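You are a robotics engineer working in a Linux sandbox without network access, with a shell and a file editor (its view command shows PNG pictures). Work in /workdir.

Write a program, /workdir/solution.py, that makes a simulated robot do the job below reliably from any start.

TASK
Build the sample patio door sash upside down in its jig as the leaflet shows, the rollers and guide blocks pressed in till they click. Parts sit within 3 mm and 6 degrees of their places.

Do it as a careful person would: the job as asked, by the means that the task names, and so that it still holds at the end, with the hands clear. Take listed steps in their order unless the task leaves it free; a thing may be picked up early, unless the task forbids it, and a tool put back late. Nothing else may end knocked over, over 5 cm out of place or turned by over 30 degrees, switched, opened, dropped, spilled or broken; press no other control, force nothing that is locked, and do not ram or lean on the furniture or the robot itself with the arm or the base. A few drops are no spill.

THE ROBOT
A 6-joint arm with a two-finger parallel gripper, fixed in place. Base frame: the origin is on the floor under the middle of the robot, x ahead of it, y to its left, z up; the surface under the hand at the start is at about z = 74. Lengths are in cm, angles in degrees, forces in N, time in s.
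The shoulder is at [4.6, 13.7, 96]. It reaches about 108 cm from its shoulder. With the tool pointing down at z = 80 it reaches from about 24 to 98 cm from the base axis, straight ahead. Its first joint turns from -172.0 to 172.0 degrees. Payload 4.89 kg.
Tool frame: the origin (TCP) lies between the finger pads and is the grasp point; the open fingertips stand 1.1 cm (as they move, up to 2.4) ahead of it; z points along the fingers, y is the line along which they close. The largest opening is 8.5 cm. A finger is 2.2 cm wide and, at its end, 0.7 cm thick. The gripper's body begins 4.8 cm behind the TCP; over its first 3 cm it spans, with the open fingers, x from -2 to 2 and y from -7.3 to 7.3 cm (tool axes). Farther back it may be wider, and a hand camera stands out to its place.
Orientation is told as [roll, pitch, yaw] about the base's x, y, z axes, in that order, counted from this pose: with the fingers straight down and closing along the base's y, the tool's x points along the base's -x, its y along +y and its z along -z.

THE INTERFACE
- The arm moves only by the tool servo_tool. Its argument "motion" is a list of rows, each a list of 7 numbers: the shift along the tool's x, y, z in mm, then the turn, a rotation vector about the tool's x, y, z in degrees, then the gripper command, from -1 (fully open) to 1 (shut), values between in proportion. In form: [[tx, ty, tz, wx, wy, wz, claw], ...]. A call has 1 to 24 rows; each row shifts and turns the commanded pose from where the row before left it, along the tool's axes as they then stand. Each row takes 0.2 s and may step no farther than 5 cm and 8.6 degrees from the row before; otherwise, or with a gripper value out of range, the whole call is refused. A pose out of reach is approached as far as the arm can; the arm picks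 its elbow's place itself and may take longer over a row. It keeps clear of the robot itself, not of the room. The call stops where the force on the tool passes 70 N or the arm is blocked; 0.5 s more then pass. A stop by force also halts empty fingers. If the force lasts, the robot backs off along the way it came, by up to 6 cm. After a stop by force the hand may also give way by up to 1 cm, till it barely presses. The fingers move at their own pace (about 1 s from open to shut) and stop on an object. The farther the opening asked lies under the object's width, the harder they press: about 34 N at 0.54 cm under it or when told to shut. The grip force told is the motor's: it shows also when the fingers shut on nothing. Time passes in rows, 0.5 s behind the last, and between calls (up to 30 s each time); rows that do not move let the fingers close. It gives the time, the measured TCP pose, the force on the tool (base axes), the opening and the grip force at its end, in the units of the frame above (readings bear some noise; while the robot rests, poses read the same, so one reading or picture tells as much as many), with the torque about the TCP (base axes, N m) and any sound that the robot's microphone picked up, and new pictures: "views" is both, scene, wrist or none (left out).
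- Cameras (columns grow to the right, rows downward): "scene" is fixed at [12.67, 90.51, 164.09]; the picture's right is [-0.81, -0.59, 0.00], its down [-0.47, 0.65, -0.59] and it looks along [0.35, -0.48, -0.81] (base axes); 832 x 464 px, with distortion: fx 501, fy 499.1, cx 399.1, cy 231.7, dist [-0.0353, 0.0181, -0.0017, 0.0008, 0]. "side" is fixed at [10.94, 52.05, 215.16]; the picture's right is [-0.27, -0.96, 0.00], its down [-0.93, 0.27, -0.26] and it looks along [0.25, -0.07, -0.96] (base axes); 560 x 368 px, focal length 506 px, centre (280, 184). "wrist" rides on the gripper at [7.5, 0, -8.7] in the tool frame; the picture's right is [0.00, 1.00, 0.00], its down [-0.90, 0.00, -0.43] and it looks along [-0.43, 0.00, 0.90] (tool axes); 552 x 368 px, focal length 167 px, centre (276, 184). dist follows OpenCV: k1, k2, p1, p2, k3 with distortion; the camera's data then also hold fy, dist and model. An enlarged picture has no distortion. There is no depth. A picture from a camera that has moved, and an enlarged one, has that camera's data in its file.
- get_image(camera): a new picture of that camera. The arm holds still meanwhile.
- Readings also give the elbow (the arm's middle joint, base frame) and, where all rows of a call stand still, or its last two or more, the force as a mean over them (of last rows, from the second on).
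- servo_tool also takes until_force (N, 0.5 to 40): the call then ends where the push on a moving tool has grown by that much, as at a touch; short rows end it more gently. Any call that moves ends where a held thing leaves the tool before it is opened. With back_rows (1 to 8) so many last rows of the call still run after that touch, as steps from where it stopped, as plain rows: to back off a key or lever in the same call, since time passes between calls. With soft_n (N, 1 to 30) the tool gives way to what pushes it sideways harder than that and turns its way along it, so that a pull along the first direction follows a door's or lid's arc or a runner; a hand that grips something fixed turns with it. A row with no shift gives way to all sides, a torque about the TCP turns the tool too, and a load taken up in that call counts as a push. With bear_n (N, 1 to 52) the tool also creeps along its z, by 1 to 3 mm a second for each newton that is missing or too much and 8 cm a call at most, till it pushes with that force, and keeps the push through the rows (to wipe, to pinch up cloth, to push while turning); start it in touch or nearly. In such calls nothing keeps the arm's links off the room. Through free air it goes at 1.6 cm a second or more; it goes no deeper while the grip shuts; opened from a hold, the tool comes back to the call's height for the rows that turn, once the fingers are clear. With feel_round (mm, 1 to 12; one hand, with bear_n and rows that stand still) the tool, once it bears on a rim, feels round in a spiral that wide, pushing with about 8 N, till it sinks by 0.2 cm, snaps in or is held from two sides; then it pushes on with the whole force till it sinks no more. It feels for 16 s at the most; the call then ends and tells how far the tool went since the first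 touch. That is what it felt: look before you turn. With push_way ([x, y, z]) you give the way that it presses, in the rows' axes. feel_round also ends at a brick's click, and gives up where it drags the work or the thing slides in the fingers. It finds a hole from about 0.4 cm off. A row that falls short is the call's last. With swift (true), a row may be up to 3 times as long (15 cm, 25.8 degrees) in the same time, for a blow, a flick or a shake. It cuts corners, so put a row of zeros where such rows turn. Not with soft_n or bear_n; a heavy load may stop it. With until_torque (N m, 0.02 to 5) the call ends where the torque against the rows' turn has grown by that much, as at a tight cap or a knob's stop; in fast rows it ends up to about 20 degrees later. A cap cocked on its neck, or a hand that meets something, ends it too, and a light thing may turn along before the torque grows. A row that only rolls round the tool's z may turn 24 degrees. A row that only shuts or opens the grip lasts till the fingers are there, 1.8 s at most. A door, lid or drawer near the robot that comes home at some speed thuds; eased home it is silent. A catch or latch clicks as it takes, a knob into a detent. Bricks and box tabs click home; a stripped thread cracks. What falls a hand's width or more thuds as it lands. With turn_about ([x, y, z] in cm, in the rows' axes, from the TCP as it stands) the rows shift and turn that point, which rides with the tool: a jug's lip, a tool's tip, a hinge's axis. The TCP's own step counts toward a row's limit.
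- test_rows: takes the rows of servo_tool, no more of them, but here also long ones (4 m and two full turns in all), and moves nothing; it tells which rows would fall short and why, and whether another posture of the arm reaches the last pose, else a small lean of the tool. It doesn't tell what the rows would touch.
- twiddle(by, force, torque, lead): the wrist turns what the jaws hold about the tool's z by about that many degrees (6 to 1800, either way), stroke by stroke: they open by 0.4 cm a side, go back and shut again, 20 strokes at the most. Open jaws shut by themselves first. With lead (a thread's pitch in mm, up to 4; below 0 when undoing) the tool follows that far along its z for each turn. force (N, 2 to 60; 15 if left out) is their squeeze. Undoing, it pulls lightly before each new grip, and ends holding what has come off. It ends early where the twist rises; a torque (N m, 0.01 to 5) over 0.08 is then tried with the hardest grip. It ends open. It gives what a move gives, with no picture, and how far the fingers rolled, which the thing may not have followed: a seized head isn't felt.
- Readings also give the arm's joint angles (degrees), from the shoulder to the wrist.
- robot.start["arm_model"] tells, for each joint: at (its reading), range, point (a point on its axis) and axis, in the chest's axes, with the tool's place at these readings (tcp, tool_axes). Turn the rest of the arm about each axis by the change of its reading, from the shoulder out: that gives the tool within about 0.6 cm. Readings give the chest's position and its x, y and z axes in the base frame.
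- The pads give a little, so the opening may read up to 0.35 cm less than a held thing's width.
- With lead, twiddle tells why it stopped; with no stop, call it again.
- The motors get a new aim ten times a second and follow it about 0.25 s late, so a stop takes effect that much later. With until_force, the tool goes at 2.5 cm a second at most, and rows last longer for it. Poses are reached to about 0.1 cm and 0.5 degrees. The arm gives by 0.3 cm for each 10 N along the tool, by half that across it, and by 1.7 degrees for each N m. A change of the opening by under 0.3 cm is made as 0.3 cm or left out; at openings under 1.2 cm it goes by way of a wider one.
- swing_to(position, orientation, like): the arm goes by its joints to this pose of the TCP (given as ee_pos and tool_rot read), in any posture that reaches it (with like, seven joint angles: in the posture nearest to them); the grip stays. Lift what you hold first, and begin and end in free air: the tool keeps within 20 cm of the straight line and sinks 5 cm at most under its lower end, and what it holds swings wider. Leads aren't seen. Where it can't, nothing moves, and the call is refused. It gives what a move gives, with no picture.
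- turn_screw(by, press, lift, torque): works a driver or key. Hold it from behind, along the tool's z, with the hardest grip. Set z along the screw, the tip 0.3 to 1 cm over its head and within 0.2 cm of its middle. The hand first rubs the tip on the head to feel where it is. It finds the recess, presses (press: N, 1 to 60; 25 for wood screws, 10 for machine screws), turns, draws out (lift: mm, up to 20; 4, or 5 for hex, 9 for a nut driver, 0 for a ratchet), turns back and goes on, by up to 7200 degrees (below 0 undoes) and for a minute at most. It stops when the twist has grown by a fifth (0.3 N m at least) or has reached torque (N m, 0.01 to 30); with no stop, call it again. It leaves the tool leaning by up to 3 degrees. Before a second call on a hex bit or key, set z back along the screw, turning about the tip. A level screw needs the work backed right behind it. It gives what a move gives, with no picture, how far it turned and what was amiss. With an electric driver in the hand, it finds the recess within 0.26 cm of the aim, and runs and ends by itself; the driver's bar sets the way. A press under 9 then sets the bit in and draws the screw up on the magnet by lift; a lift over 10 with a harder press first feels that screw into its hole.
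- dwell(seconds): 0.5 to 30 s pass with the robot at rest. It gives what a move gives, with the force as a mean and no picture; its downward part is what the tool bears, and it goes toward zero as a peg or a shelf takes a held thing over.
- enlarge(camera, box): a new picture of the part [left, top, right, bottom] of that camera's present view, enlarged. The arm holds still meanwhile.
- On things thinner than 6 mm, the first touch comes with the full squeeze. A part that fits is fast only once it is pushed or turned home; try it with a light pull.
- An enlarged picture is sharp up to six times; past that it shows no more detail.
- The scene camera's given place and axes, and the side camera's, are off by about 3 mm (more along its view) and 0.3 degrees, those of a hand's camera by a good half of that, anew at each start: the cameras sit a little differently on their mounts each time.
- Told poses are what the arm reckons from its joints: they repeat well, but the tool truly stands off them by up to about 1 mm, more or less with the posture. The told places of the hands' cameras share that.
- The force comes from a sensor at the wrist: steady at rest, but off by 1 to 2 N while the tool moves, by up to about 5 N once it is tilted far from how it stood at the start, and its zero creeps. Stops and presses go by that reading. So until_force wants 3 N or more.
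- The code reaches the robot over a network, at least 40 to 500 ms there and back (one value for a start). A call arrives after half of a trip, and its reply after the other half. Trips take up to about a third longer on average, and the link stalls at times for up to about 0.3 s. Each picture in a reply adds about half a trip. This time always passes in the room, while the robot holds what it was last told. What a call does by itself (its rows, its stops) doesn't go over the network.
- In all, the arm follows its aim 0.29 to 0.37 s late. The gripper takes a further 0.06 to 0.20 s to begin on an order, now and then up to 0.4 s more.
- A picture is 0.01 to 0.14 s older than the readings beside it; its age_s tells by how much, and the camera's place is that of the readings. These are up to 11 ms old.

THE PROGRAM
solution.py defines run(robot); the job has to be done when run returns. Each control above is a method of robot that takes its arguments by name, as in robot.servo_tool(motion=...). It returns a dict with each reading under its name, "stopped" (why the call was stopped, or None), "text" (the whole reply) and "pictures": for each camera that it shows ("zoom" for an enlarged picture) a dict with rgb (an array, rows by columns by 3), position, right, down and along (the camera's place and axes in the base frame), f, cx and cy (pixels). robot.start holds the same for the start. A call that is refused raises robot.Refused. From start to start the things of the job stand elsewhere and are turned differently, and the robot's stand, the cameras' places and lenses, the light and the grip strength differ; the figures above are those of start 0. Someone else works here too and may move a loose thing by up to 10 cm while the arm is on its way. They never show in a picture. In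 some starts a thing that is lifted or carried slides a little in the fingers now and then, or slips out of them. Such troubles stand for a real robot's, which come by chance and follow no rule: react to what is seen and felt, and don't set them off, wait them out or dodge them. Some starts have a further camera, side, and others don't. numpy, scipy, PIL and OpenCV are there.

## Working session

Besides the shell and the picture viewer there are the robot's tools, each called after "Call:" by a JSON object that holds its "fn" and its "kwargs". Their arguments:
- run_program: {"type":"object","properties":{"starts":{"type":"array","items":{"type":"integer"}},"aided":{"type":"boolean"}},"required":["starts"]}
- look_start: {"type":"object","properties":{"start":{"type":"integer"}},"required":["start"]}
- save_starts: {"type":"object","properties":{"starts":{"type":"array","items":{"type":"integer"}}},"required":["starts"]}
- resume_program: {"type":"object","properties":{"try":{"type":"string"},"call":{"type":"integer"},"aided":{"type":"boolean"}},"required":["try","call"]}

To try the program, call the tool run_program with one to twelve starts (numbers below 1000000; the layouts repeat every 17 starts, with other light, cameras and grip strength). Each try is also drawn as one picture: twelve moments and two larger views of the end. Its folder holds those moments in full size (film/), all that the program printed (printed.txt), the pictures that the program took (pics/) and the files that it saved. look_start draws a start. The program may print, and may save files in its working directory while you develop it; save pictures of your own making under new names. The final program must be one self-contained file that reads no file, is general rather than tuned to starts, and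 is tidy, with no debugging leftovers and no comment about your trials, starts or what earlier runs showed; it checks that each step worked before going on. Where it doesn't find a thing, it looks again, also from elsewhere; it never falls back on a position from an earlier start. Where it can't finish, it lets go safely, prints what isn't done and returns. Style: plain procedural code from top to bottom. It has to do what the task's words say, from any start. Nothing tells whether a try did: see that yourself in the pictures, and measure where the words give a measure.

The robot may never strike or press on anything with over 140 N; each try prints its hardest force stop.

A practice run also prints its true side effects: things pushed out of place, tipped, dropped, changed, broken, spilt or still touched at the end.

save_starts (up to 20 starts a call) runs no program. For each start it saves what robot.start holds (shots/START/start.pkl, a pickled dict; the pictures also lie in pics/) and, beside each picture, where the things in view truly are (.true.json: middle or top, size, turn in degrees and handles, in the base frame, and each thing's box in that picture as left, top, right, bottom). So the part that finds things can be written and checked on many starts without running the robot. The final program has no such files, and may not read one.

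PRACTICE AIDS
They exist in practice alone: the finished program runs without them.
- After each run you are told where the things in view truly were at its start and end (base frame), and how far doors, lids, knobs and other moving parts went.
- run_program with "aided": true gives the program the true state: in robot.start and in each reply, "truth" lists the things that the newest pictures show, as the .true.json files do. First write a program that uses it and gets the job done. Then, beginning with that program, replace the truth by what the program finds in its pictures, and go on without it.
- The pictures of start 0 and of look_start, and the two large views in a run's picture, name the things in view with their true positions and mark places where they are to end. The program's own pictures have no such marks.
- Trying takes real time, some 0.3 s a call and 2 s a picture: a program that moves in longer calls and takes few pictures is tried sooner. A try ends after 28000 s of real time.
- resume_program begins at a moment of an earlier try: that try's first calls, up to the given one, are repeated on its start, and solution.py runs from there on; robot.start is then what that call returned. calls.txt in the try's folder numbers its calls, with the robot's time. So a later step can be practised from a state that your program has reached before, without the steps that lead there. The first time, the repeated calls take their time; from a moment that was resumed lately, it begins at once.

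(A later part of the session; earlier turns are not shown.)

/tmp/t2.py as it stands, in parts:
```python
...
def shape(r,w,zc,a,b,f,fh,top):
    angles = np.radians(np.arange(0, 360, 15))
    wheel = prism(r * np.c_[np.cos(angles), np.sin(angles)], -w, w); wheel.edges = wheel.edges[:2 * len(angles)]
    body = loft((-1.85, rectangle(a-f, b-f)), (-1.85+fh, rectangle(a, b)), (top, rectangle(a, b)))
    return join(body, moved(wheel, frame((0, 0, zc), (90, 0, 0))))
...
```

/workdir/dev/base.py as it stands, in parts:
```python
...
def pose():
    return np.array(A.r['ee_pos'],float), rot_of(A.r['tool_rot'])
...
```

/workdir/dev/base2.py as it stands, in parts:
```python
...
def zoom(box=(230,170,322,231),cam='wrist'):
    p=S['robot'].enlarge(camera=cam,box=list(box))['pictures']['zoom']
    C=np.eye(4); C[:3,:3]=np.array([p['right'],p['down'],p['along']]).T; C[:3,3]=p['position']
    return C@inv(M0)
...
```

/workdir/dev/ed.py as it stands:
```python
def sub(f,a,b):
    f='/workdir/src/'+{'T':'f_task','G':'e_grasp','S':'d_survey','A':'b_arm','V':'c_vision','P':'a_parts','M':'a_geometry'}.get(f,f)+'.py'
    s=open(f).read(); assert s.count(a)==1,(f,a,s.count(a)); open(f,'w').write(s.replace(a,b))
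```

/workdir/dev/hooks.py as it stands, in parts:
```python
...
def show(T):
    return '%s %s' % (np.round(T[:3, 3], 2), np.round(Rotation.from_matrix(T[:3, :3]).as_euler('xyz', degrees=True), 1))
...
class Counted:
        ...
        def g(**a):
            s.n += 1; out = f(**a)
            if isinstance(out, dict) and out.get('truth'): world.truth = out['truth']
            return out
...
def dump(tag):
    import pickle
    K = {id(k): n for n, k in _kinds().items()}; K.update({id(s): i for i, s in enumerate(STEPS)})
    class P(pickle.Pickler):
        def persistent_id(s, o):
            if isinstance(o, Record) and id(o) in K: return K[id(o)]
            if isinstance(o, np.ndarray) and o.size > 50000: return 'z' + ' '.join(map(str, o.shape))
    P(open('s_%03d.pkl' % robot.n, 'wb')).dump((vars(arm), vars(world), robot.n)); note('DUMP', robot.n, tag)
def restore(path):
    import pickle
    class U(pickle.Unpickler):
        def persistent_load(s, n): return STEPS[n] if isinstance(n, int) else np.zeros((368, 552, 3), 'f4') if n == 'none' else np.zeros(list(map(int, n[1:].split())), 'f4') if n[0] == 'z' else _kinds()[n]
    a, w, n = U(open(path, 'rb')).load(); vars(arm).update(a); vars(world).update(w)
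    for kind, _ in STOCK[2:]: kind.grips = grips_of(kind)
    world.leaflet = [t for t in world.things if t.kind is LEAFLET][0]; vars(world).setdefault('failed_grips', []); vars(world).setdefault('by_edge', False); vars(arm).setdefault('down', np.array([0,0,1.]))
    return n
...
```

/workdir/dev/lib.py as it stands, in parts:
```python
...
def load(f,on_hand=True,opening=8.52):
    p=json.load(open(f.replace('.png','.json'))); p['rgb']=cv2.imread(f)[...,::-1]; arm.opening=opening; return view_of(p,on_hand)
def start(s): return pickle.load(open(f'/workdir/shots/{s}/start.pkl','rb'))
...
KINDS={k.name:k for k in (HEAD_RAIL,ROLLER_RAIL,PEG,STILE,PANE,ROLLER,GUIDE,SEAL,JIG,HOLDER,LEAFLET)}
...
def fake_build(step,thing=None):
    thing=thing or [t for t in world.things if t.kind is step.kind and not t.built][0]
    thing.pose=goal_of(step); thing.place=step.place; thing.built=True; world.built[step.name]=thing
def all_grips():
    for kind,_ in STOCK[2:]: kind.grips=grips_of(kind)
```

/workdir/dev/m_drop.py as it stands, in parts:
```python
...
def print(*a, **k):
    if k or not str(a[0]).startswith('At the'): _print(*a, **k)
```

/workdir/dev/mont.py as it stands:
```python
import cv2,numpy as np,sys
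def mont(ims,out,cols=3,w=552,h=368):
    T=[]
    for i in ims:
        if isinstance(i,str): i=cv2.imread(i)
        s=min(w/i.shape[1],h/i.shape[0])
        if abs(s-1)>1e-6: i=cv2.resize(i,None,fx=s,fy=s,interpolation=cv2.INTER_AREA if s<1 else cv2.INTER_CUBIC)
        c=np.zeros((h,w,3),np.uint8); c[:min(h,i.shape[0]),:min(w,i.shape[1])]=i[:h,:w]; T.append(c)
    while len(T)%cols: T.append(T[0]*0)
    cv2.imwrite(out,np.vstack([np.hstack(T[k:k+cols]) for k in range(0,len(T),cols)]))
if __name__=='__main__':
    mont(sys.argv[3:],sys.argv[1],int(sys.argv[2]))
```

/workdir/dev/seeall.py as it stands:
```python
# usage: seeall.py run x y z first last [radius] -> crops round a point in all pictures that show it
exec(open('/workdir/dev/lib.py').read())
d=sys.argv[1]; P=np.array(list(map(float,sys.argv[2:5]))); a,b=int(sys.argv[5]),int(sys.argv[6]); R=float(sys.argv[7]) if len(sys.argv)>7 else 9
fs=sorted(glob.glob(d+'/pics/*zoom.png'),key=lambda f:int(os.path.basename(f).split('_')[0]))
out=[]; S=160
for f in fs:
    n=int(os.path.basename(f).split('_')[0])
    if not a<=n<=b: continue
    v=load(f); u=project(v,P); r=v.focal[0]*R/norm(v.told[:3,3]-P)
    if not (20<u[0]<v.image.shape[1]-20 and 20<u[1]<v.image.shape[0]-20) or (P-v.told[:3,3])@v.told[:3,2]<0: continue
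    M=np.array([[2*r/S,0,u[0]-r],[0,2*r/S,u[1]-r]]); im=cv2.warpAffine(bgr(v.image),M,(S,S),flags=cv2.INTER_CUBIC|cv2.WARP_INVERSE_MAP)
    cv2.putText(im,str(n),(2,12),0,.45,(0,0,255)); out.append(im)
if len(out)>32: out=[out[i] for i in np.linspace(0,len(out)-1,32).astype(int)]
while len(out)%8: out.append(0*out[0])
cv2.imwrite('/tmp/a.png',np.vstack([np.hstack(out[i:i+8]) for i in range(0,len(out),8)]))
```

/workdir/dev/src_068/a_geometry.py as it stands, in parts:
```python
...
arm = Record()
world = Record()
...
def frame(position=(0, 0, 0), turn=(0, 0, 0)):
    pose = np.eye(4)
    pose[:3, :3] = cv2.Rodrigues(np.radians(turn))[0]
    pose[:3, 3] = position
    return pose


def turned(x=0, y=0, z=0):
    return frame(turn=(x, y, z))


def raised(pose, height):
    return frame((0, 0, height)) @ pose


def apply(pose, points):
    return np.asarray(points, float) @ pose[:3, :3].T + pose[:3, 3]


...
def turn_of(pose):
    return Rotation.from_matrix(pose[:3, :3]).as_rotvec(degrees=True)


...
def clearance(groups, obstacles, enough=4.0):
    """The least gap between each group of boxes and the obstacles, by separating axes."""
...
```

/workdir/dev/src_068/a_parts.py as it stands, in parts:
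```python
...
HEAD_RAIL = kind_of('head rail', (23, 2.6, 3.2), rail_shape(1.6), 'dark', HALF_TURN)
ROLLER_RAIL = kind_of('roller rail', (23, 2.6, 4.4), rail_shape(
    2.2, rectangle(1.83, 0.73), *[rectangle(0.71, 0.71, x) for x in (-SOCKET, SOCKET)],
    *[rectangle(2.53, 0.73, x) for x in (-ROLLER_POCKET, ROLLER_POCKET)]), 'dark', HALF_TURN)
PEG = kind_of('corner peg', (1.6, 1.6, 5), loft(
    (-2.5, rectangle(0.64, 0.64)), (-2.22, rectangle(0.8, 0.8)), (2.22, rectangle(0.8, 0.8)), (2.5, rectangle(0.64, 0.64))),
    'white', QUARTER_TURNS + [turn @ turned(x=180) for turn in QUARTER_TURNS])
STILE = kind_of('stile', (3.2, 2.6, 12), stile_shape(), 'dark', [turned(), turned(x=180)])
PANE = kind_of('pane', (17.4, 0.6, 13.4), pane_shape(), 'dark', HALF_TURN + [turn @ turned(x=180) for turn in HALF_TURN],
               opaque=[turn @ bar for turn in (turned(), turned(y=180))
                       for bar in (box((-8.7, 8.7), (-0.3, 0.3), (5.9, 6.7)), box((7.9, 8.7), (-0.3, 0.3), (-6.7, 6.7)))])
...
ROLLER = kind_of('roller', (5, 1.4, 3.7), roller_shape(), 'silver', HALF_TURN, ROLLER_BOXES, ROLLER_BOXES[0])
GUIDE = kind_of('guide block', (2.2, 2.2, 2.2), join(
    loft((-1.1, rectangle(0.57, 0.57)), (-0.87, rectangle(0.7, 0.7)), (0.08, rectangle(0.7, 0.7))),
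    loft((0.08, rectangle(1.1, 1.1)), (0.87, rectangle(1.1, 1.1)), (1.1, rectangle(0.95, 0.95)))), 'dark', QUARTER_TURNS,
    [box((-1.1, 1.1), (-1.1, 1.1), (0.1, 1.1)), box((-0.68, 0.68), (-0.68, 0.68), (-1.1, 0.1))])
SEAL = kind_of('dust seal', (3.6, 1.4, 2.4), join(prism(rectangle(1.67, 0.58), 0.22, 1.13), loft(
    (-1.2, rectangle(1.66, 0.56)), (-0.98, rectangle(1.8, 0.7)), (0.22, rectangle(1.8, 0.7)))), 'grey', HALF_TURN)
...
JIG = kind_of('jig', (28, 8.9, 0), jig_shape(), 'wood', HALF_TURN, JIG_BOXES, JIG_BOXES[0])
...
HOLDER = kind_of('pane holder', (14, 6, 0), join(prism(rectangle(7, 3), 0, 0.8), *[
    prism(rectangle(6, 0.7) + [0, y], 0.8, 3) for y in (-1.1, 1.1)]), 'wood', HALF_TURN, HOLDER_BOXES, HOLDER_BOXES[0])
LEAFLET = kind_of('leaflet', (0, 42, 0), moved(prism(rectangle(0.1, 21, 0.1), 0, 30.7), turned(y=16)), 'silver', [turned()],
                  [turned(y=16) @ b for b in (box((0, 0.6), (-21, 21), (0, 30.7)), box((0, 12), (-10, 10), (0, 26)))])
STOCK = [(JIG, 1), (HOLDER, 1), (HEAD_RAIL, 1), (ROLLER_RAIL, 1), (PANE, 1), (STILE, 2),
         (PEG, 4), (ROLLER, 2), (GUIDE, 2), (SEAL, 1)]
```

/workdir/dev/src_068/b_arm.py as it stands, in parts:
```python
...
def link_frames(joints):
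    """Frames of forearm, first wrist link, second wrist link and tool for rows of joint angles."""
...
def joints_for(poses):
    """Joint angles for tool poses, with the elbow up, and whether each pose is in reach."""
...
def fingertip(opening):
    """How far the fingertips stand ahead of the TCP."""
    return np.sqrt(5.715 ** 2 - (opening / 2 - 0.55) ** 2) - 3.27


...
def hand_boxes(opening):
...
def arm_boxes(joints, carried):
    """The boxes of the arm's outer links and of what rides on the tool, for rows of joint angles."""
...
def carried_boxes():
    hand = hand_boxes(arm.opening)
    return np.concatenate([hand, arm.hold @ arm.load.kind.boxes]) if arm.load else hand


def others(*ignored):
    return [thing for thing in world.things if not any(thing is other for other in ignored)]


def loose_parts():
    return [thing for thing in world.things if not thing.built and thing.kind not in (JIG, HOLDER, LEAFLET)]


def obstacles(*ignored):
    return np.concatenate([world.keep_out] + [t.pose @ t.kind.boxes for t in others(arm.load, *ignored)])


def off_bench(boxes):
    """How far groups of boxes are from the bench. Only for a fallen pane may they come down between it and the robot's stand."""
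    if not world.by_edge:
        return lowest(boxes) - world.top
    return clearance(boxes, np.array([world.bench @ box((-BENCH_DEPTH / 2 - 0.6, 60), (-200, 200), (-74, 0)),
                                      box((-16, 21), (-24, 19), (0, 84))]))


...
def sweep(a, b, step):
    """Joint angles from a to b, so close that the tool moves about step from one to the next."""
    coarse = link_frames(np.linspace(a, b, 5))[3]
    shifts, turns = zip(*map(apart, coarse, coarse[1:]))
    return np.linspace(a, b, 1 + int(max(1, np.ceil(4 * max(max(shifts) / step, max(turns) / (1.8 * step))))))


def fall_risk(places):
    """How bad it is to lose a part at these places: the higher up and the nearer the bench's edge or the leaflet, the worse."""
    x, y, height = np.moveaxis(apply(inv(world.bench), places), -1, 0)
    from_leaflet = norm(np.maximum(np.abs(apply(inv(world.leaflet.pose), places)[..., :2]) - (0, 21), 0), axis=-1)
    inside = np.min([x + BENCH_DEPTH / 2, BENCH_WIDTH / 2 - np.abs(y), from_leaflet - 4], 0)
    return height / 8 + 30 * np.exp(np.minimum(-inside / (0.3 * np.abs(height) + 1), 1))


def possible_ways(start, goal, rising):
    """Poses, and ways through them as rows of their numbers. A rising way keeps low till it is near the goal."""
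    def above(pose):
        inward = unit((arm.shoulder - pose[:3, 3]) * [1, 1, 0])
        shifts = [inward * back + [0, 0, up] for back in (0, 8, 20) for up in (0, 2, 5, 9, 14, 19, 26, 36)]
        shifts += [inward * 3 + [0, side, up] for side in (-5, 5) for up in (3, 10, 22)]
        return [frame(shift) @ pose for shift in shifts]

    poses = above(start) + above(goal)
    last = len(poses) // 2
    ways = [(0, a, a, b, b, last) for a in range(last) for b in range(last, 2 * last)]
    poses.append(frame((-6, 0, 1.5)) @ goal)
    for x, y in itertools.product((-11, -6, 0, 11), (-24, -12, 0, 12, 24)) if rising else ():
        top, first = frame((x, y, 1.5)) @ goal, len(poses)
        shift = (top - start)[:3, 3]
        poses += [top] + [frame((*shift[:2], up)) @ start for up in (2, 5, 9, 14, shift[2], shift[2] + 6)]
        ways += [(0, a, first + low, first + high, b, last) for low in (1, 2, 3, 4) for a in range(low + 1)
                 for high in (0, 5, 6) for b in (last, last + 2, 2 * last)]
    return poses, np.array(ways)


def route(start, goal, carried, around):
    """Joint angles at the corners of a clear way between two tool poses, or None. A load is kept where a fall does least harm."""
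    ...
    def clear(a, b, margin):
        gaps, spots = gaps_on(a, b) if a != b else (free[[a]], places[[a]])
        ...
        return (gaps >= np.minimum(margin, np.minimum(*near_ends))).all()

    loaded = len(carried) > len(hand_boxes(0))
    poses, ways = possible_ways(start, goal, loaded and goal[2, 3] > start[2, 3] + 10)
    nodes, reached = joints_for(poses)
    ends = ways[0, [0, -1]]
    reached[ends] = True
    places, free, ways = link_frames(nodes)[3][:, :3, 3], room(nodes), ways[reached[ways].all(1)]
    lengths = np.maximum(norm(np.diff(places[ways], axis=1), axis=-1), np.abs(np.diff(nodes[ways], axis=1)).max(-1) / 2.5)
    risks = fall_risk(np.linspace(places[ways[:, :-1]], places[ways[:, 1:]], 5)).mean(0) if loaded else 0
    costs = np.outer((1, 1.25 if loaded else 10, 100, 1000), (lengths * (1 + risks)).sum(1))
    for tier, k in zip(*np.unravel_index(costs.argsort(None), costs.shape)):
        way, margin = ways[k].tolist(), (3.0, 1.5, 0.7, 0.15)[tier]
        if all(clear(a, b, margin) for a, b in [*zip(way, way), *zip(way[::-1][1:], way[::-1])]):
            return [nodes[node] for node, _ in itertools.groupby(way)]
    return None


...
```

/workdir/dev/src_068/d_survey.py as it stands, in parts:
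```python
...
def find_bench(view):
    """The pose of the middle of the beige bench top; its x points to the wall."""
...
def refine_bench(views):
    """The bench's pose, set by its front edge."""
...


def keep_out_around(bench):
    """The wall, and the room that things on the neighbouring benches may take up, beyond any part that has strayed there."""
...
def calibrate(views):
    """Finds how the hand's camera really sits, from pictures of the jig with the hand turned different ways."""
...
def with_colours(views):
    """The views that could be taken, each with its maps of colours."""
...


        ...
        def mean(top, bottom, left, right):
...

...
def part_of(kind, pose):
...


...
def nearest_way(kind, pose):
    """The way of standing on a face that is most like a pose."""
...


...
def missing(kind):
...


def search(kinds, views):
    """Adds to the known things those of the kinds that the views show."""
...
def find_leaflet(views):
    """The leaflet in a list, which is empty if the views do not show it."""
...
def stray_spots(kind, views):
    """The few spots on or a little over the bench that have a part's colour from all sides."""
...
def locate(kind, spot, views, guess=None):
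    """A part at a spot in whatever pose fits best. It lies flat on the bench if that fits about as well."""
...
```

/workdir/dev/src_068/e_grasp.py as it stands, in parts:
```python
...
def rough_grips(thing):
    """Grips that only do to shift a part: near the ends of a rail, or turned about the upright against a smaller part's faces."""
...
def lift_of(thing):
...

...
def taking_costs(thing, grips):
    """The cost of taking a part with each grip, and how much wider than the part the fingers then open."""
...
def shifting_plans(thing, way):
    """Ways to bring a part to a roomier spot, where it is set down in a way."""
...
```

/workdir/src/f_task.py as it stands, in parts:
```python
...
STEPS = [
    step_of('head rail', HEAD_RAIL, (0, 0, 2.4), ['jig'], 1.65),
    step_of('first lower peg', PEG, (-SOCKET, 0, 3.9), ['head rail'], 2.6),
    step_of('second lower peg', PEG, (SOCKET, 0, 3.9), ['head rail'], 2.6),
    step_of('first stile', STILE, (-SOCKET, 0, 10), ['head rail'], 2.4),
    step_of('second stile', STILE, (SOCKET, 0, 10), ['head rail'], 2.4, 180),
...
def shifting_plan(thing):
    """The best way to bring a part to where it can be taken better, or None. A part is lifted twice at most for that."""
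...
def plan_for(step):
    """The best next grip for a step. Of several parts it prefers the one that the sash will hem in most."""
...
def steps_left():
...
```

View /tmp/a.png

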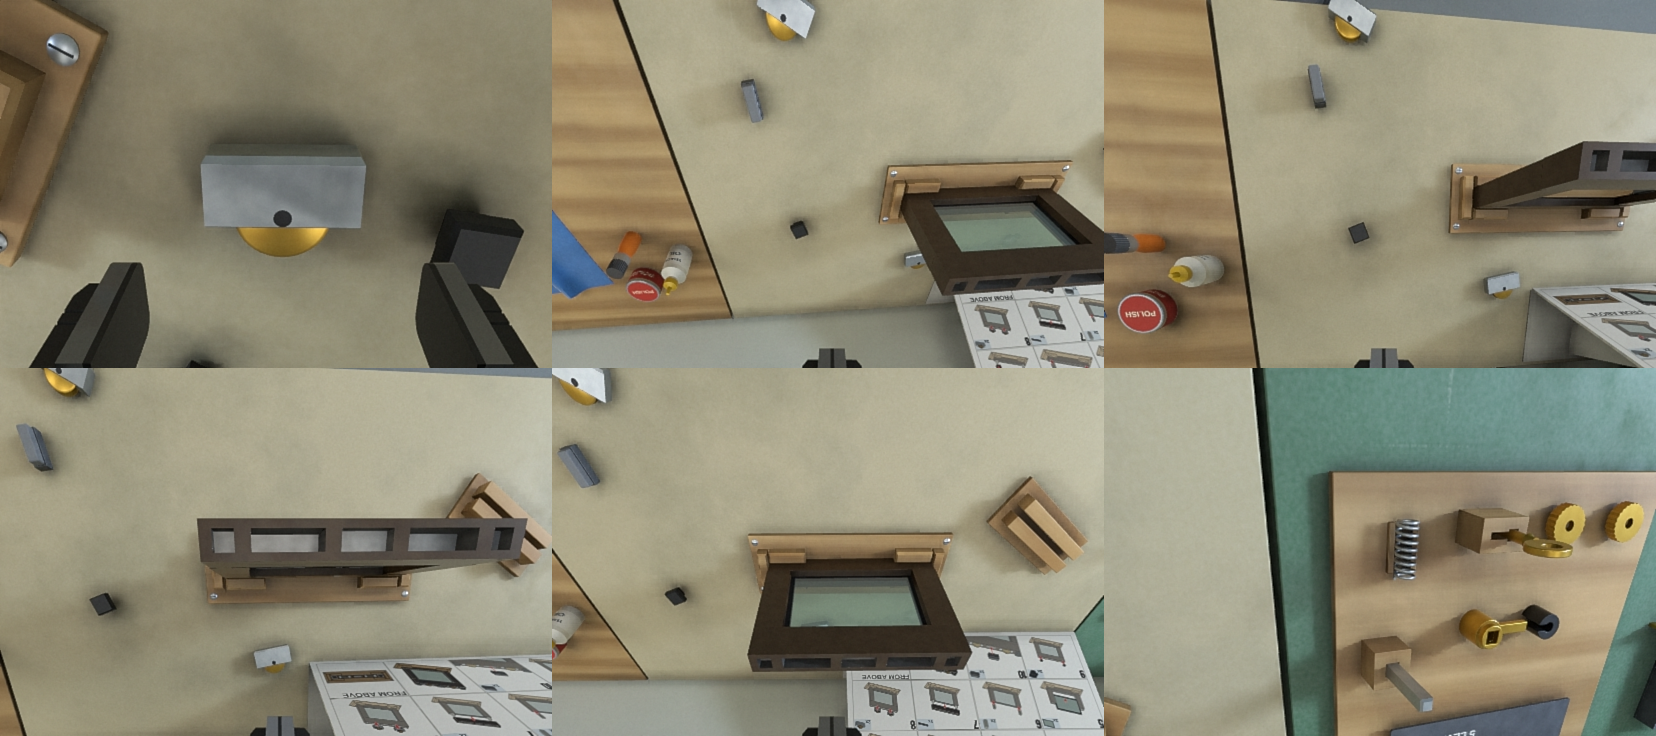

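```bash
cd /workdir/dev; cat > mkdump.py <<'E'
# usage: mkdump.py RUN nbuilt -> RUN/s_000.pkl, state rebuilt from the run's first pictures
from lib import *
d='/workdir/runs/'+sys.argv[1]; nb=int(sys.argv[2])
_n=note; note=lambda *a:None
import lib; lib.note=note
def pics(a=0,b=9999): return [f for f in sorted(glob.glob(d+'/pics/*zoom.png'),key=lambda f:int(os.path.basename(f).split('_')[0])) if a<=int(os.path.basename(f).split('_')[0])<=b]
arm.whole_view=load(d+'/pics/000_wrist.png'); arm.aim=arm.whole_view.tool
vars(arm).update(claw=-1.,snapped=False,load=None)
vars(world).update(top=74.0, scene_error=np.eye(4), things=[], built={}, failed_grips=[], upset=False, by_edge=False)
world.whole_view=load(d+'/pics/000_scene.png',False)
all_grips()
world.bench=find_bench(world.whole_view); world.keep_out=keep_out_around(world.bench)
V=[load(f) for f in pics()[:12]]; views=with_colours(V[:8])
world.things=find_leaflet(views); search([JIG],views)
world.leaflet,world.jig=world.things; world.built['jig']=world.jig; world.jig.built,world.jig.place=True,np.eye(4)
calibrate(views+V[8:]); world.top=world.bench[2,3]=world.jig.pose[2,3]; world.bench=refine_bench(views)
for kinds in ([HOLDER],[HEAD_RAIL,ROLLER_RAIL,PANE,STILE],[PEG,ROLLER,GUIDE,SEAL]): search(kinds,views)
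for step in STEPS[:nb]:
    if len(sys.argv)>3 and step.name in sys.argv[3:]: continue
    fake_build(step)
world.things=[t for t in world.things if t.built or t.kind in (HOLDER,LEAFLET)]
world.keep_out=keep_out_around(world.bench); world.upset=True
os.chdir(d); lib.robot=Record(n=0); dump('x')
print('bench',show(world.bench),'jig',show(world.jig.pose),'leaflet',show(world.leaflet.pose))
E
python3 mkdump.py 068_start131 5; python3 mkdump.py 068_start136 10;  python3 mkdump.py 068_start139 10; python3 - <<'E'
import json,glob,numpy as np
for r in (131,):
  for f in sorted(glob.glob(f'/workdir/runs/068_start{r}/pics/*zoom.json')):
    n=int(f.split('/')[-1][:-10])
    j=json.load(open(f))
    if 140<n<260: print(n,[round(v) for v in j['position']],round(j['f']),end=' | ')
E
```

```text
bench [71.5  39.   73.99] [ 0.  0. -0.] jig [68.48 37.41 73.99] [ 0.  0. 90.] leaflet [80.73 57.45 74.  ] [ 0.   0.  -2.9]
bench [61.53 43.   73.98] [0. 0. 0.] jig [58.51 42.59 73.98] [ 0.  0. 90.] leaflet [70.21 61.95 74.  ] [ 0.   0.  -1.3]
bench [76.44 32.   74.  ] [ 0.  0. -0.] jig [73.43 32.56 74.  ] [ 0.  0. 90.] leaflet [87.05 52.65 74.  ] [0.  0.  0.6]
149 [68, 40, 102] 501 | 150 [68, 40, 102] 501 | 159 [68, 40, 103] 501 | 160 [68, 40, 103] 501 | 166 [73, 66, 103] 292 | 176 [44, 74, 116] 292 | 179 [60, 61, 116] 292 | 181 [67, 49, 116] 292 | 183 [46, 59, 116] 292 | 185 [46, 35, 116] 292 | 187 [72, 30, 116] 292 | 189 [74, 8, 116] 292 | 191 [46, 11, 116] 292 | 194 [57, 61, 104] 300 | 196 [67, 53, 106] 302 | 198 [51, 70, 100] 300 | 200 [39, 61, 100] 302 | 202 [57, 43, 103] 302 | 205 [52, 59, 111] 300 | 207 [64, 53, 108] 302 | 209 [46, 67, 107] 300 | 211 [34, 59, 107] 302 | 213 [52, 41, 108] 302 | 216 [50, 29, 103] 292 | 218 [50, 46, 103] 292 | 221 [47, 70, 116] 292 | 223 [63, 58, 116] 292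 | 225 [68, 44, 116] 292 | 227 [50, 55, 116] 292 | 229 [50, 31, 116] 292 | 231 [73, 26, 116] 292 | 234 [75, 4, 116] 292 | 236 [50, 7, 116] 292 | 238 [57, 57, 105] 302 | 240 [66, 50, 104] 300 | 243 [50, 66, 101] 300 | 245 [39, 57, 101] 302 | 247 [55, 37, 101] 302 | 249 [49, 59, 109] 302 | 251 [61, 53, 106] 302 | 253 [43, 67, 106] 302 | 255 [31, 59, 105] 302 | 258 [49, 41, 106] 302 | 
```

```bash
cd /workdir/runs/068_start131/pics; python3 ../../../dev/mont.py /tmp/a.png 3 176_zoom.png 179_zoom.png 183_zoom.png 194_zoom.png 196_zoom.png 200_zoom.png; cd /workdir/dev; cat > t27.py <<'E'
# usage: t27.py RUN first last [first last]: offline survey on a run's pictures
from lib import *
import lib
d='/workdir/runs/'+sys.argv[1]; restore(d+'/s_000.pkl')
def pics(a,b): return [load(f,opening=0) for f in sorted(glob.glob(d+'/pics/*zoom.png'),key=lambda f:int(os.path.basename(f).split('_')[0])) if int(a)<=int(os.path.basename(f).split('_')[0])<=int(b)]
views=with_colours(pics(*sys.argv[2:4]))
for kinds in ([HOLDER],[HEAD_RAIL,ROLLER_RAIL,PANE,STILE],[PEG,ROLLER,GUIDE,SEAL]): search(kinds,views)
print('missing',[k.name for k,_ in STOCK if missing(k)],'doubtful',[(t.kind.name,show(t.pose)) for t in world.things if getattr(t,'doubtful',0)])
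gs=[locate(kind,spot,views) for kind,_ in STOCK[2:] if missing(kind) for spot in stray_spots(kind,views)]
if len(sys.argv)>4:
    close=with_colours(pics(*sys.argv[4:6])); g=max(gs,key=lambda t:t.merit)
    t=locate(g.kind,apply(g.pose,g.kind.opaque[0][:3,3]),close,g)
E
python3 t27.py 068_start131 176 191 194 202 | grep -v "cand [^p]"
```

```text
   cand pane [74.23 63.36 81.49] [-2.6 -0.5 90.2] 0.25 0.05 1
   cand pane [74.67 63.51 80.69] [ 1.  -1.4 92.1] 0.24 0.05 1
   cand pane [74.23 63.36 81.49] [-2.6 -0.5 90.2] 0.25 0.05 1
   cand pane [74.67 63.51 80.69] [ 1.  -1.4 92.1] 0.24 0.05 1
missing ['pane'] doubtful []
   locate pane 8 [45.54 57.13 77.55] [86.8 19.5  0.7] cover 0.22 q 0.36 479 merit 0.00 
   locate pane 8 [52.24 59.28 81.34] [-169.3   -1.   -88.8] cover 0.20 q 0.31 537 merit 0.06 
   locate pane 8 [57.36 61.23 74.29] [90.   0.   1.9] cover 0.22 q 0.33 819 merit 0.07 
   locate pane 5 [57.38 61.24 74.29] [-90.   0.   2.] cover 0.15 q 0.29 987 merit 0.04 
```

View /tmp/a.png

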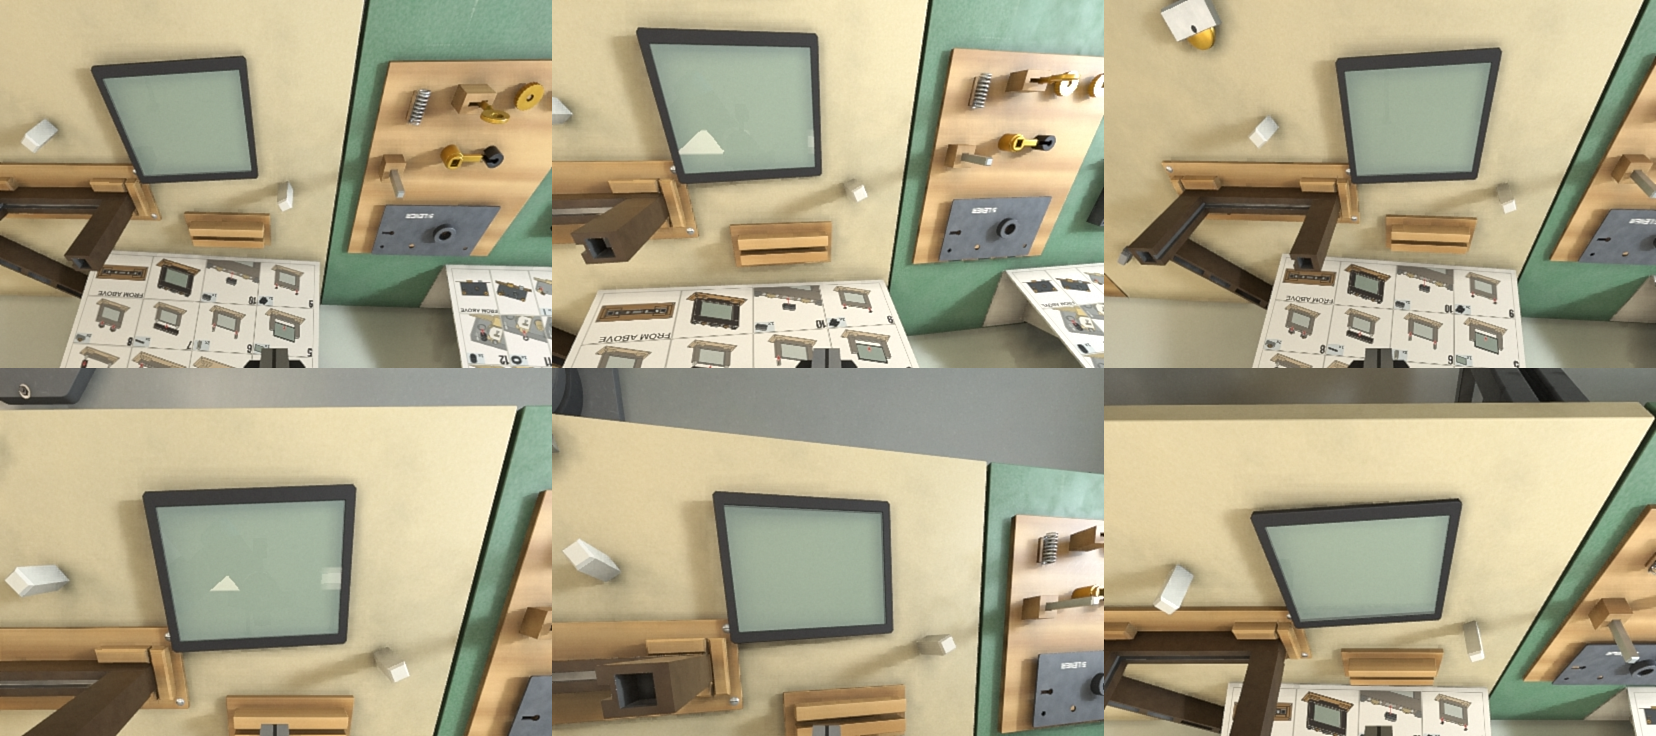

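```bash
cd /workdir/dev; cat > t28.py <<'E'
# usage: t28.py RUN kind x y z rx ry rz : what blocks the grips
from lib import *
restore('/workdir/runs/'+sys.argv[1]+'/s_000.pkl')
kind=KINDS[sys.argv[2]]; v=list(map(float,sys.argv[3:9]))
pose=frame(v[:3]); pose[:3,:3]=Rotation.from_euler('xyz',v[3:],degrees=True).as_matrix()
thing=part_of(kind,pose); world.things.append(thing); world.keep_out=keep_out_around(world.bench)
g=rough_grips(thing); tools=thing.pose@g.tools
lean=np.degrees(np.arccos(np.clip(-tools[:,2,2],-1,1)))
tips=tools[:,2,3]+fingertip(g.widths)*tools[:,2,2]-1.1*np.abs(tools[:,2,0])
J,ok=joints_for(tools); ok&=(lean<93)&(tips>world.top+.1)&np.isfinite(g.costs)
idx=np.nonzero(ok)[0]; print(len(idx))
B=arm_boxes(J[idx],np.array([hand_boxes(min(w+1,8.52)) for w in g.widths[idx]]))
obs=[(t.kind.name,t.pose@t.kind.boxes) for t in others(thing)]+[('keep%d'%i,k[None]) for i,k in enumerate(world.keep_out)]
G=np.array([clearance(B,o,1.5) for n,o in obs]+[off_bench(B)]); names=[n for n,o in obs]+['bench']
for k in np.argsort(-G.min(0))[:6]:
    w=G[:,k].argmin()
    m=[clearance(B[k][None,[i]],obs[w][1])[0] for i in range(B.shape[1])] if w<len(obs) else [0]
    print(show(tools[idx[k]]),g.widths[idx[k]],g.skews[idx[k]],names[w],G[w,k].round(2),'box',np.argmin(m))
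print('taking',np.isfinite(taking_costs(thing,g)[0]).sum(), 'shift', len(shifting_plans(thing,nearest_way(kind,pose))), shifting_plan(thing) is not None)
E
python3 t28.py 068_start136 roller 82.1 33.5 74.7 90 0 -103; python3 t28.py 068_start136 roller 82.1 33.5 74.7 -90 0 -103;  python3 t28.py 068_start139 roller 80.1 -16.8 74.7 90 0 93; python3 seeall.py ../runs/068_start139 80.1 -16.8 75 560 700 14; cp /tmp/a.png /tmp/b.png; python3 seeall.py ../runs/068_start136 82.1 33.5 75 290 380 14; python3 -c "
import cv2,numpy as np
cv2.imwrite('/tmp/a.png',np.vstack([cv2.imread('/tmp/b.png')[:320],cv2.imread('/tmp/a.png')[:320]]))"
```

```text
2451
[81.25 32.97 76.4 ] [180. -45.  32.] 5.5 45 keep0 -0.09 box 12
[81.25 32.97 76.4 ] [-180.   45. -148.] 5.5 45 keep0 -0.09 box 9
[81.15 33.21 76.4 ] [ 180.   45. -163.] 6.0 30 stile -0.21 box 3
[81.21 32.94 76.52] [-180.   30. -148.] 5.5 45 keep0 -0.23 box 11
[81.09 33.19 76.52] [ 180.   30. -163.] 6.0 30 stile -0.45 box 3
[81.43 33.3  76.52] [ 180.   30. -163.] 6.0 30 stile -0.46 box 3
taking 0 shift 0 False
2926
[80.49 32.49 76.78] [ 180.   30. -148.] 5.5 45 keep0 0.49 box 11
[80.07 32.23 76.4 ] [-180.   45. -148.] 5.5 45 bench 0.39 box 0
[80.07 32.23 76.4 ] [180. -45.  32.] 5.5 45 bench 0.39 box 0
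[80.66 32.6  76.4 ] [-180.   45. -148.] 5.5 45 bench 0.39 box 0
[80.36 32.41 76.4 ] [180. -45.  32.] 5.5 45 bench 0.39 box 0
[80.36 32.41 76.4 ] [-180.   45. -148.] 5.5 45 bench 0.39 box 0
taking 8 shift 42 True
2990
[ 80.57 -16.28  76.52] [ 180.  -30. -132.] 5.5 45 keep1 -0.74 box 11
[ 80.57 -16.28  76.52] [180.  30.  48.] 5.5 45 keep1 -0.74 box 14
[ 80.44 -16.43  76.78] [180.  30.  48.] 5.5 45 keep1 -0.89 box 14
[ 80.44 -16.43  76.78] [ 180.  -30. -132.] 5.5 45 keep1 -0.89 box 11
[ 80.8  -16.02  76.52] [180.  30.  48.] 5.5 45 keep2 -0.9 box 0
[ 80.8  -16.02  76.52] [ 180.  -30. -132.] 5.5 45 keep2 -0.9 box 0
taking 0 shift 0 False
```

View /tmp/a.png

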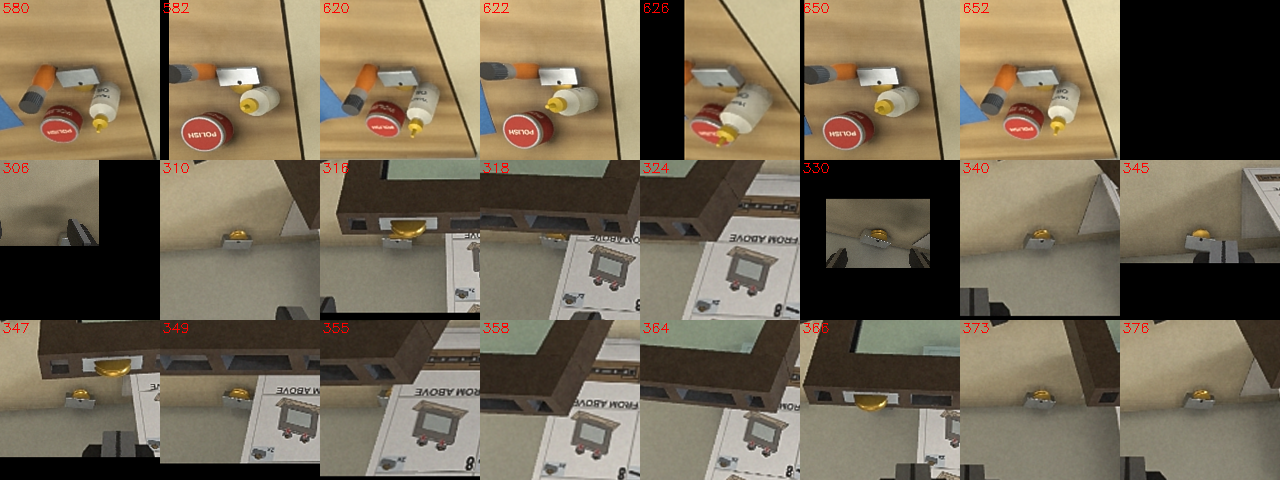

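```bash
cd /workdir; cat dev/t23.py; ls -d runs/05[4-9]* runs/067* | tr '\n' ' '; python3 - <<'E'
exec(open('/workdir/dev/ed.py').read())
sub('A','''    """How bad it is to lose a part at these places: the higher up and the nearer the bench's edge or the leaflet, the worse."""''',
'''    """How bad it is to lose a part at these places: high up, near the bench's edge or the leaflet, or over other parts."""''')
sub('A','''    return height / 8 + 30 * np.exp(np.minimum(-inside / (0.3 * np.abs(height) + 1), 1))
''','''    below = sum(np.exp(-norm(places[..., :2] - part.pose[:2, 3], axis=-1) ** 2 / 20) for part in loose_parts() if part is not arm.load)
    return height / 8 + 8 * below + 30 * np.exp(np.minimum(-inside / (0.3 * np.abs(height) + 1), 1))


def leg_costs(starts, ends, loaded):
    """What speaks against the legs between rows of joint angles: their length, and with a load the harm that a fall would do."""
    joints = np.linspace(starts, ends, 10 if loaded else 2)
    places = link_frames(joints.reshape(-1, 6))[3][:, :3, 3].reshape(len(joints), -1, 3)
    lengths = np.maximum(norm(np.diff(places, axis=0), axis=-1).sum(0), np.abs(ends - starts).max(-1) / 2.5)
    return lengths * (1 + fall_risk(places).mean(0)) if loaded else lengths
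''')
sub('A','''    lengths = np.maximum(norm(np.diff(places[ways], axis=1), axis=-1), np.abs(np.diff(nodes[ways], axis=1)).max(-1) / 2.5)
    risks = fall_risk(np.linspace(places[ways[:, :-1]], places[ways[:, 1:]], 5)).mean(0) if loaded else 0
    costs = np.outer((1, 1.25 if loaded else 10, 100, 1000), (lengths * (1 + risks)).sum(1))
''','''    legs, which = np.unique(ways[:, :-1] * len(nodes) + ways[:, 1:], return_inverse=True)
    costs = leg_costs(nodes[legs // len(nodes)], nodes[legs % len(nodes)], loaded)[which].reshape(len(ways), -1).sum(1)
    costs = np.outer((1, 1.25 if loaded else 10, 100, 1000), costs)
''')
E
```

```text
# plans on dumps: old source against new
import sys,glob,pickle,re,os
src=sys.argv[1]
for _f in sorted(glob.glob(src+'/*.py'))+['/workdir/dev/hooks.py']: exec(compile(open(_f).read(),_f,'exec'))
def note(*a): pass
import functools
_g=grips_of; _c={}
def grips_of(k):
    if k.name not in _c: _c[k.name]=_g(k)
    return _c[k.name]
for run in sys.argv[2:]:
    for n,tag in re.findall(r'DUMP (\d+) (.*)',open(f'/workdir/runs/{run}/o.txt').read()):
        if 'upset' in tag: continue
        restore(f'/workdir/runs/{run}/s_{int(n):03d}.pkl')
        if world.upset or not steps_left(): continue
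        step=steps_left()[0]
        if step.kind not in (ROLLER,GUIDE,SEAL,STILE): continue
        try:
            plan=(step.name == 'first stile' and plan_for_room()) or plan_for(step); print(run,n,step.name,round(plan.cost,1),'pick', show(plan.thing.pose @ plan.tool), 'place', show(plan.goal.pose @ plan.tool),plan.width)
        except Trouble as t: print(run,n,t)
runs/054_start117 runs/054_start118 runs/054_start119 runs/054_start120 runs/054_start121 runs/054_start122 runs/054_start123 runs/054_start124 runs/054_start125 runs/054_start126 runs/054_start127 runs/054_start128 runs/055_start125 runs/056_start128 runs/057_start125 runs/058_start128 runs/059_start0 runs/059_start1 runs/059_start10 runs/059_start11 runs/059_start2 runs/059_start3 runs/059_start4 runs/059_start5 runs/059_start7 runs/059_start8 runs/067_start12 runs/067_start13 runs/067_start14 runs/067_start15 runs/067_start16 runs/067_start17 runs/067_start20 runs/067_start22 runs/067_start41 runs/067_start45 runs/067_start6 runs/067_start9 
```

```bash
cd /workdir/dev; nproc; cat > t29.py <<'E'
# routes with a load: old source against new
import sys,glob,pickle,re,os,time
src=sys.argv[1]
for _f in sorted(glob.glob(src+'/*.py'))+['/workdir/dev/hooks.py']: exec(compile(open(_f).read(),_f,'exec'))
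def note(*a): pass
_g=grips_of; _c={}
def grips_of(k):
    if k.name not in _c: _c[k.name]=_g(k)
    return _c[k.name]
R=[]
for run in sys.argv[2:]:
    for n,tag in re.findall(r'DUMP (\d+) (.*)',open(f'/workdir/runs/{run}/o.txt').read()):
        if 'upset' in tag: continue
        restore(f'/workdir/runs/{run}/s_{int(n):03d}.pkl')
        if world.upset or not steps_left(): continue
        step=steps_left()[0]
        try: plan=plan_for(step)
        except Trouble: continue
        if plan.slide is not None: continue
        t=plan.thing; arm.load=t; arm.hold=inv(plan.tool); arm.opening=plan.width
        t0=time.time()
        c=route(raised(t.pose,lift_of(t))@plan.tool, raised(plan.goal.pose,plan.goal.rise)@plan.tool, carried_boxes(), obstacles())
        dt=time.time()-t0
        J=np.vstack([sweep(a,b,3)[1:] for a,b in zip(c,c[1:])]); P=link_frames(J)[3][:,:3,3]
        x,y,h=apply(inv(world.bench),P).T
        inside=np.min([x+24,42-np.abs(y)],0); edge=np.exp(-inside/(0.3*h+1))
        o=[q for q in loose_parts() if q is not t]
        d=np.min([norm(P[:,:2]-q.pose[:2,3],axis=1) for q in o],0) if o else 99+0*h
        R.append((t.kind.name,len(P),((d<4)&(h>5)).sum(),edge.sum(),(h>12).sum(),dt))
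pickle.dump(R,open('/tmp/r_%s_%s.pkl'%(os.path.basename(src),sys.argv[2]),'wb'))
E
rm -f /tmp/r_*.pkl; for s in /workdir/dev/src_068 /workdir/src; do for g in "117 118 119" "120 121 122" "123 124 126"; do OMP_NUM_THREADS=1 python3 t29.py $s $(for n in $g; do echo 054_start$n; done) & done; done; wait
cat > t30.py <<'E'
import glob,pickle,numpy as np
for s in ('src_068','src'):
    R=[r for f in glob.glob(f'/tmp/r_{s}_054*.pkl') for r in pickle.load(open(f,'rb'))]
    print(s)
    for k in sorted({r[0] for r in R}):
        a=np.array([r[1:] for r in R if r[0]==k]); print('  %-12s n %3d rows %.1f over parts %.2f edge %.2f high %.1f dt %.2f'%(k,len(a),*a.mean(0)))
E
python3 t30.py
```

```text
2
src_068
  corner peg   n  37 rows 16.2 over parts 0.43 edge 1.46 high 12.2 dt 0.26
  dust seal    n  11 rows 29.8 over parts 0.00 edge 2.91 high 23.7 dt 0.55
  guide block  n  18 rows 18.8 over parts 0.56 edge 1.88 high 15.7 dt 0.64
  head rail    n   1 rows 15.0 over parts 0.00 edge 1.29 high 5.0 dt 0.29
  pane         n  11 rows 21.0 over parts 1.73 edge 4.94 high 20.7 dt 0.51
  roller       n  23 rows 31.9 over parts 2.22 edge 3.40 high 25.4 dt 1.37
  roller rail  n  12 rows 12.2 over parts 0.00 edge 1.44 high 8.4 dt 0.24
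  stile        n  19 rows 22.4 over parts 2.79 edge 2.36 high 22.4 dt 0.32
src
  corner peg   n  37 rows 16.6 over parts 0.38 edge 1.59 high 12.8 dt 0.20
  dust seal    n  11 rows 30.0 over parts 0.00 edge 3.08 high 23.8 dt 0.59
  guide block  n  18 rows 19.1 over parts 0.33 edge 1.98 high 15.4 dt 0.63
  head rail    n   1 rows 15.0 over parts 0.00 edge 1.38 high 0.0 dt 0.26
  pane         n  11 rows 20.6 over parts 1.09 edge 4.80 high 20.4 dt 0.54
  roller       n  23 rows 32.4 over parts 2.04 edge 4.13 high 24.0 dt 1.27
  roller rail  n  12 rows 12.2 over parts 0.00 edge 1.42 high 8.4 dt 0.25
  stile        n  19 rows 22.3 over parts 2.53 edge 2.33 high 22.3 dt 0.37
```

```bash
cd /workdir; python3 - <<'E'
exec(open('/workdir/dev/ed.py').read())
sub('A','''    """Poses, and ways through them as rows of their numbers. A rising way keeps low till it is near the goal."""''',
'''    """Poses, and ways through them as rows of their numbers.

    A rising way keeps low till it is near the goal, and may turn toward the goal's heading, or tilt halfway too, while it is low.
    """''')
sub('A','''    for x, y in itertools.product((-11, -6, 0, 11), (-24, -12, 0, 12, 24)) if rising else ():
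        top, first = frame((x, y, 1.5)) @ goal, len(poses)
        shift = (top - start)[:3, 3]
        poses += [top] + [frame((*shift[:2], up)) @ start for up in (2, 5, 9, 14, shift[2], shift[2] + 6)]
''','''    change = goal @ inv(start)
    heading = turned(z=np.degrees(np.arctan2(change[1, 0] - change[0, 1], change[0, 0] + change[1, 1])))
    tilt = turn_of(change @ inv(heading))
    turns = [turned(), heading, frame(turn=tilt / 2) @ heading][:3 if norm(tilt) > 30 else 2]
    for x, y, turn in itertools.product((-11, -6, 0, 11), (-24, -12, 0, 12, 24), turns) if rising else ():
        top, first = frame((x, y, 1.5)) @ goal, len(poses)
        under, rise = frame((*top[:2, 3], start[2, 3])) @ turn @ frame(-start[:3, 3]) @ start, top[2, 3] - start[2, 3]
        poses += [top] + [raised(under, up) for up in (2, 5, 9, 14, rise, rise + 6)]
''')
sub('A','''        if all(clear(a, b, margin) for a, b in [*zip(way, way), *zip(way[::-1][1:], way[::-1])]):''',
'''        if all(clear(a, b, margin) for a, b in [*zip(way, way), way[:2], *zip(way[::-1][1:], way[::-1])]):''')
E
cd dev; for g in "117 118 119" "120 121 122" "123 124 126"; do OMP_NUM_THREADS=1 python3 t29.py /workdir/src $(for n in $g; do echo 054_start$n; done) & done; wait; python3 t30.py | tail -9
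```

```text
src
  corner peg   n  37 rows 17.0 over parts 0.38 edge 1.61 high 12.2 dt 0.11
  dust seal    n  11 rows 30.0 over parts 0.00 edge 3.08 high 23.8 dt 0.41
  guide block  n  18 rows 19.1 over parts 0.33 edge 1.98 high 15.4 dt 0.39
  head rail    n   1 rows 15.0 over parts 0.00 edge 1.38 high 0.0 dt 0.14
  pane         n  11 rows 20.5 over parts 1.09 edge 4.81 high 20.3 dt 0.31
  roller       n  23 rows 30.6 over parts 1.09 edge 2.66 high 17.0 dt 0.50
  roller rail  n  12 rows 12.4 over parts 0.00 edge 1.43 high 8.6 dt 0.14
  stile        n  19 rows 22.3 over parts 2.53 edge 2.33 high 22.3 dt 0.15
```

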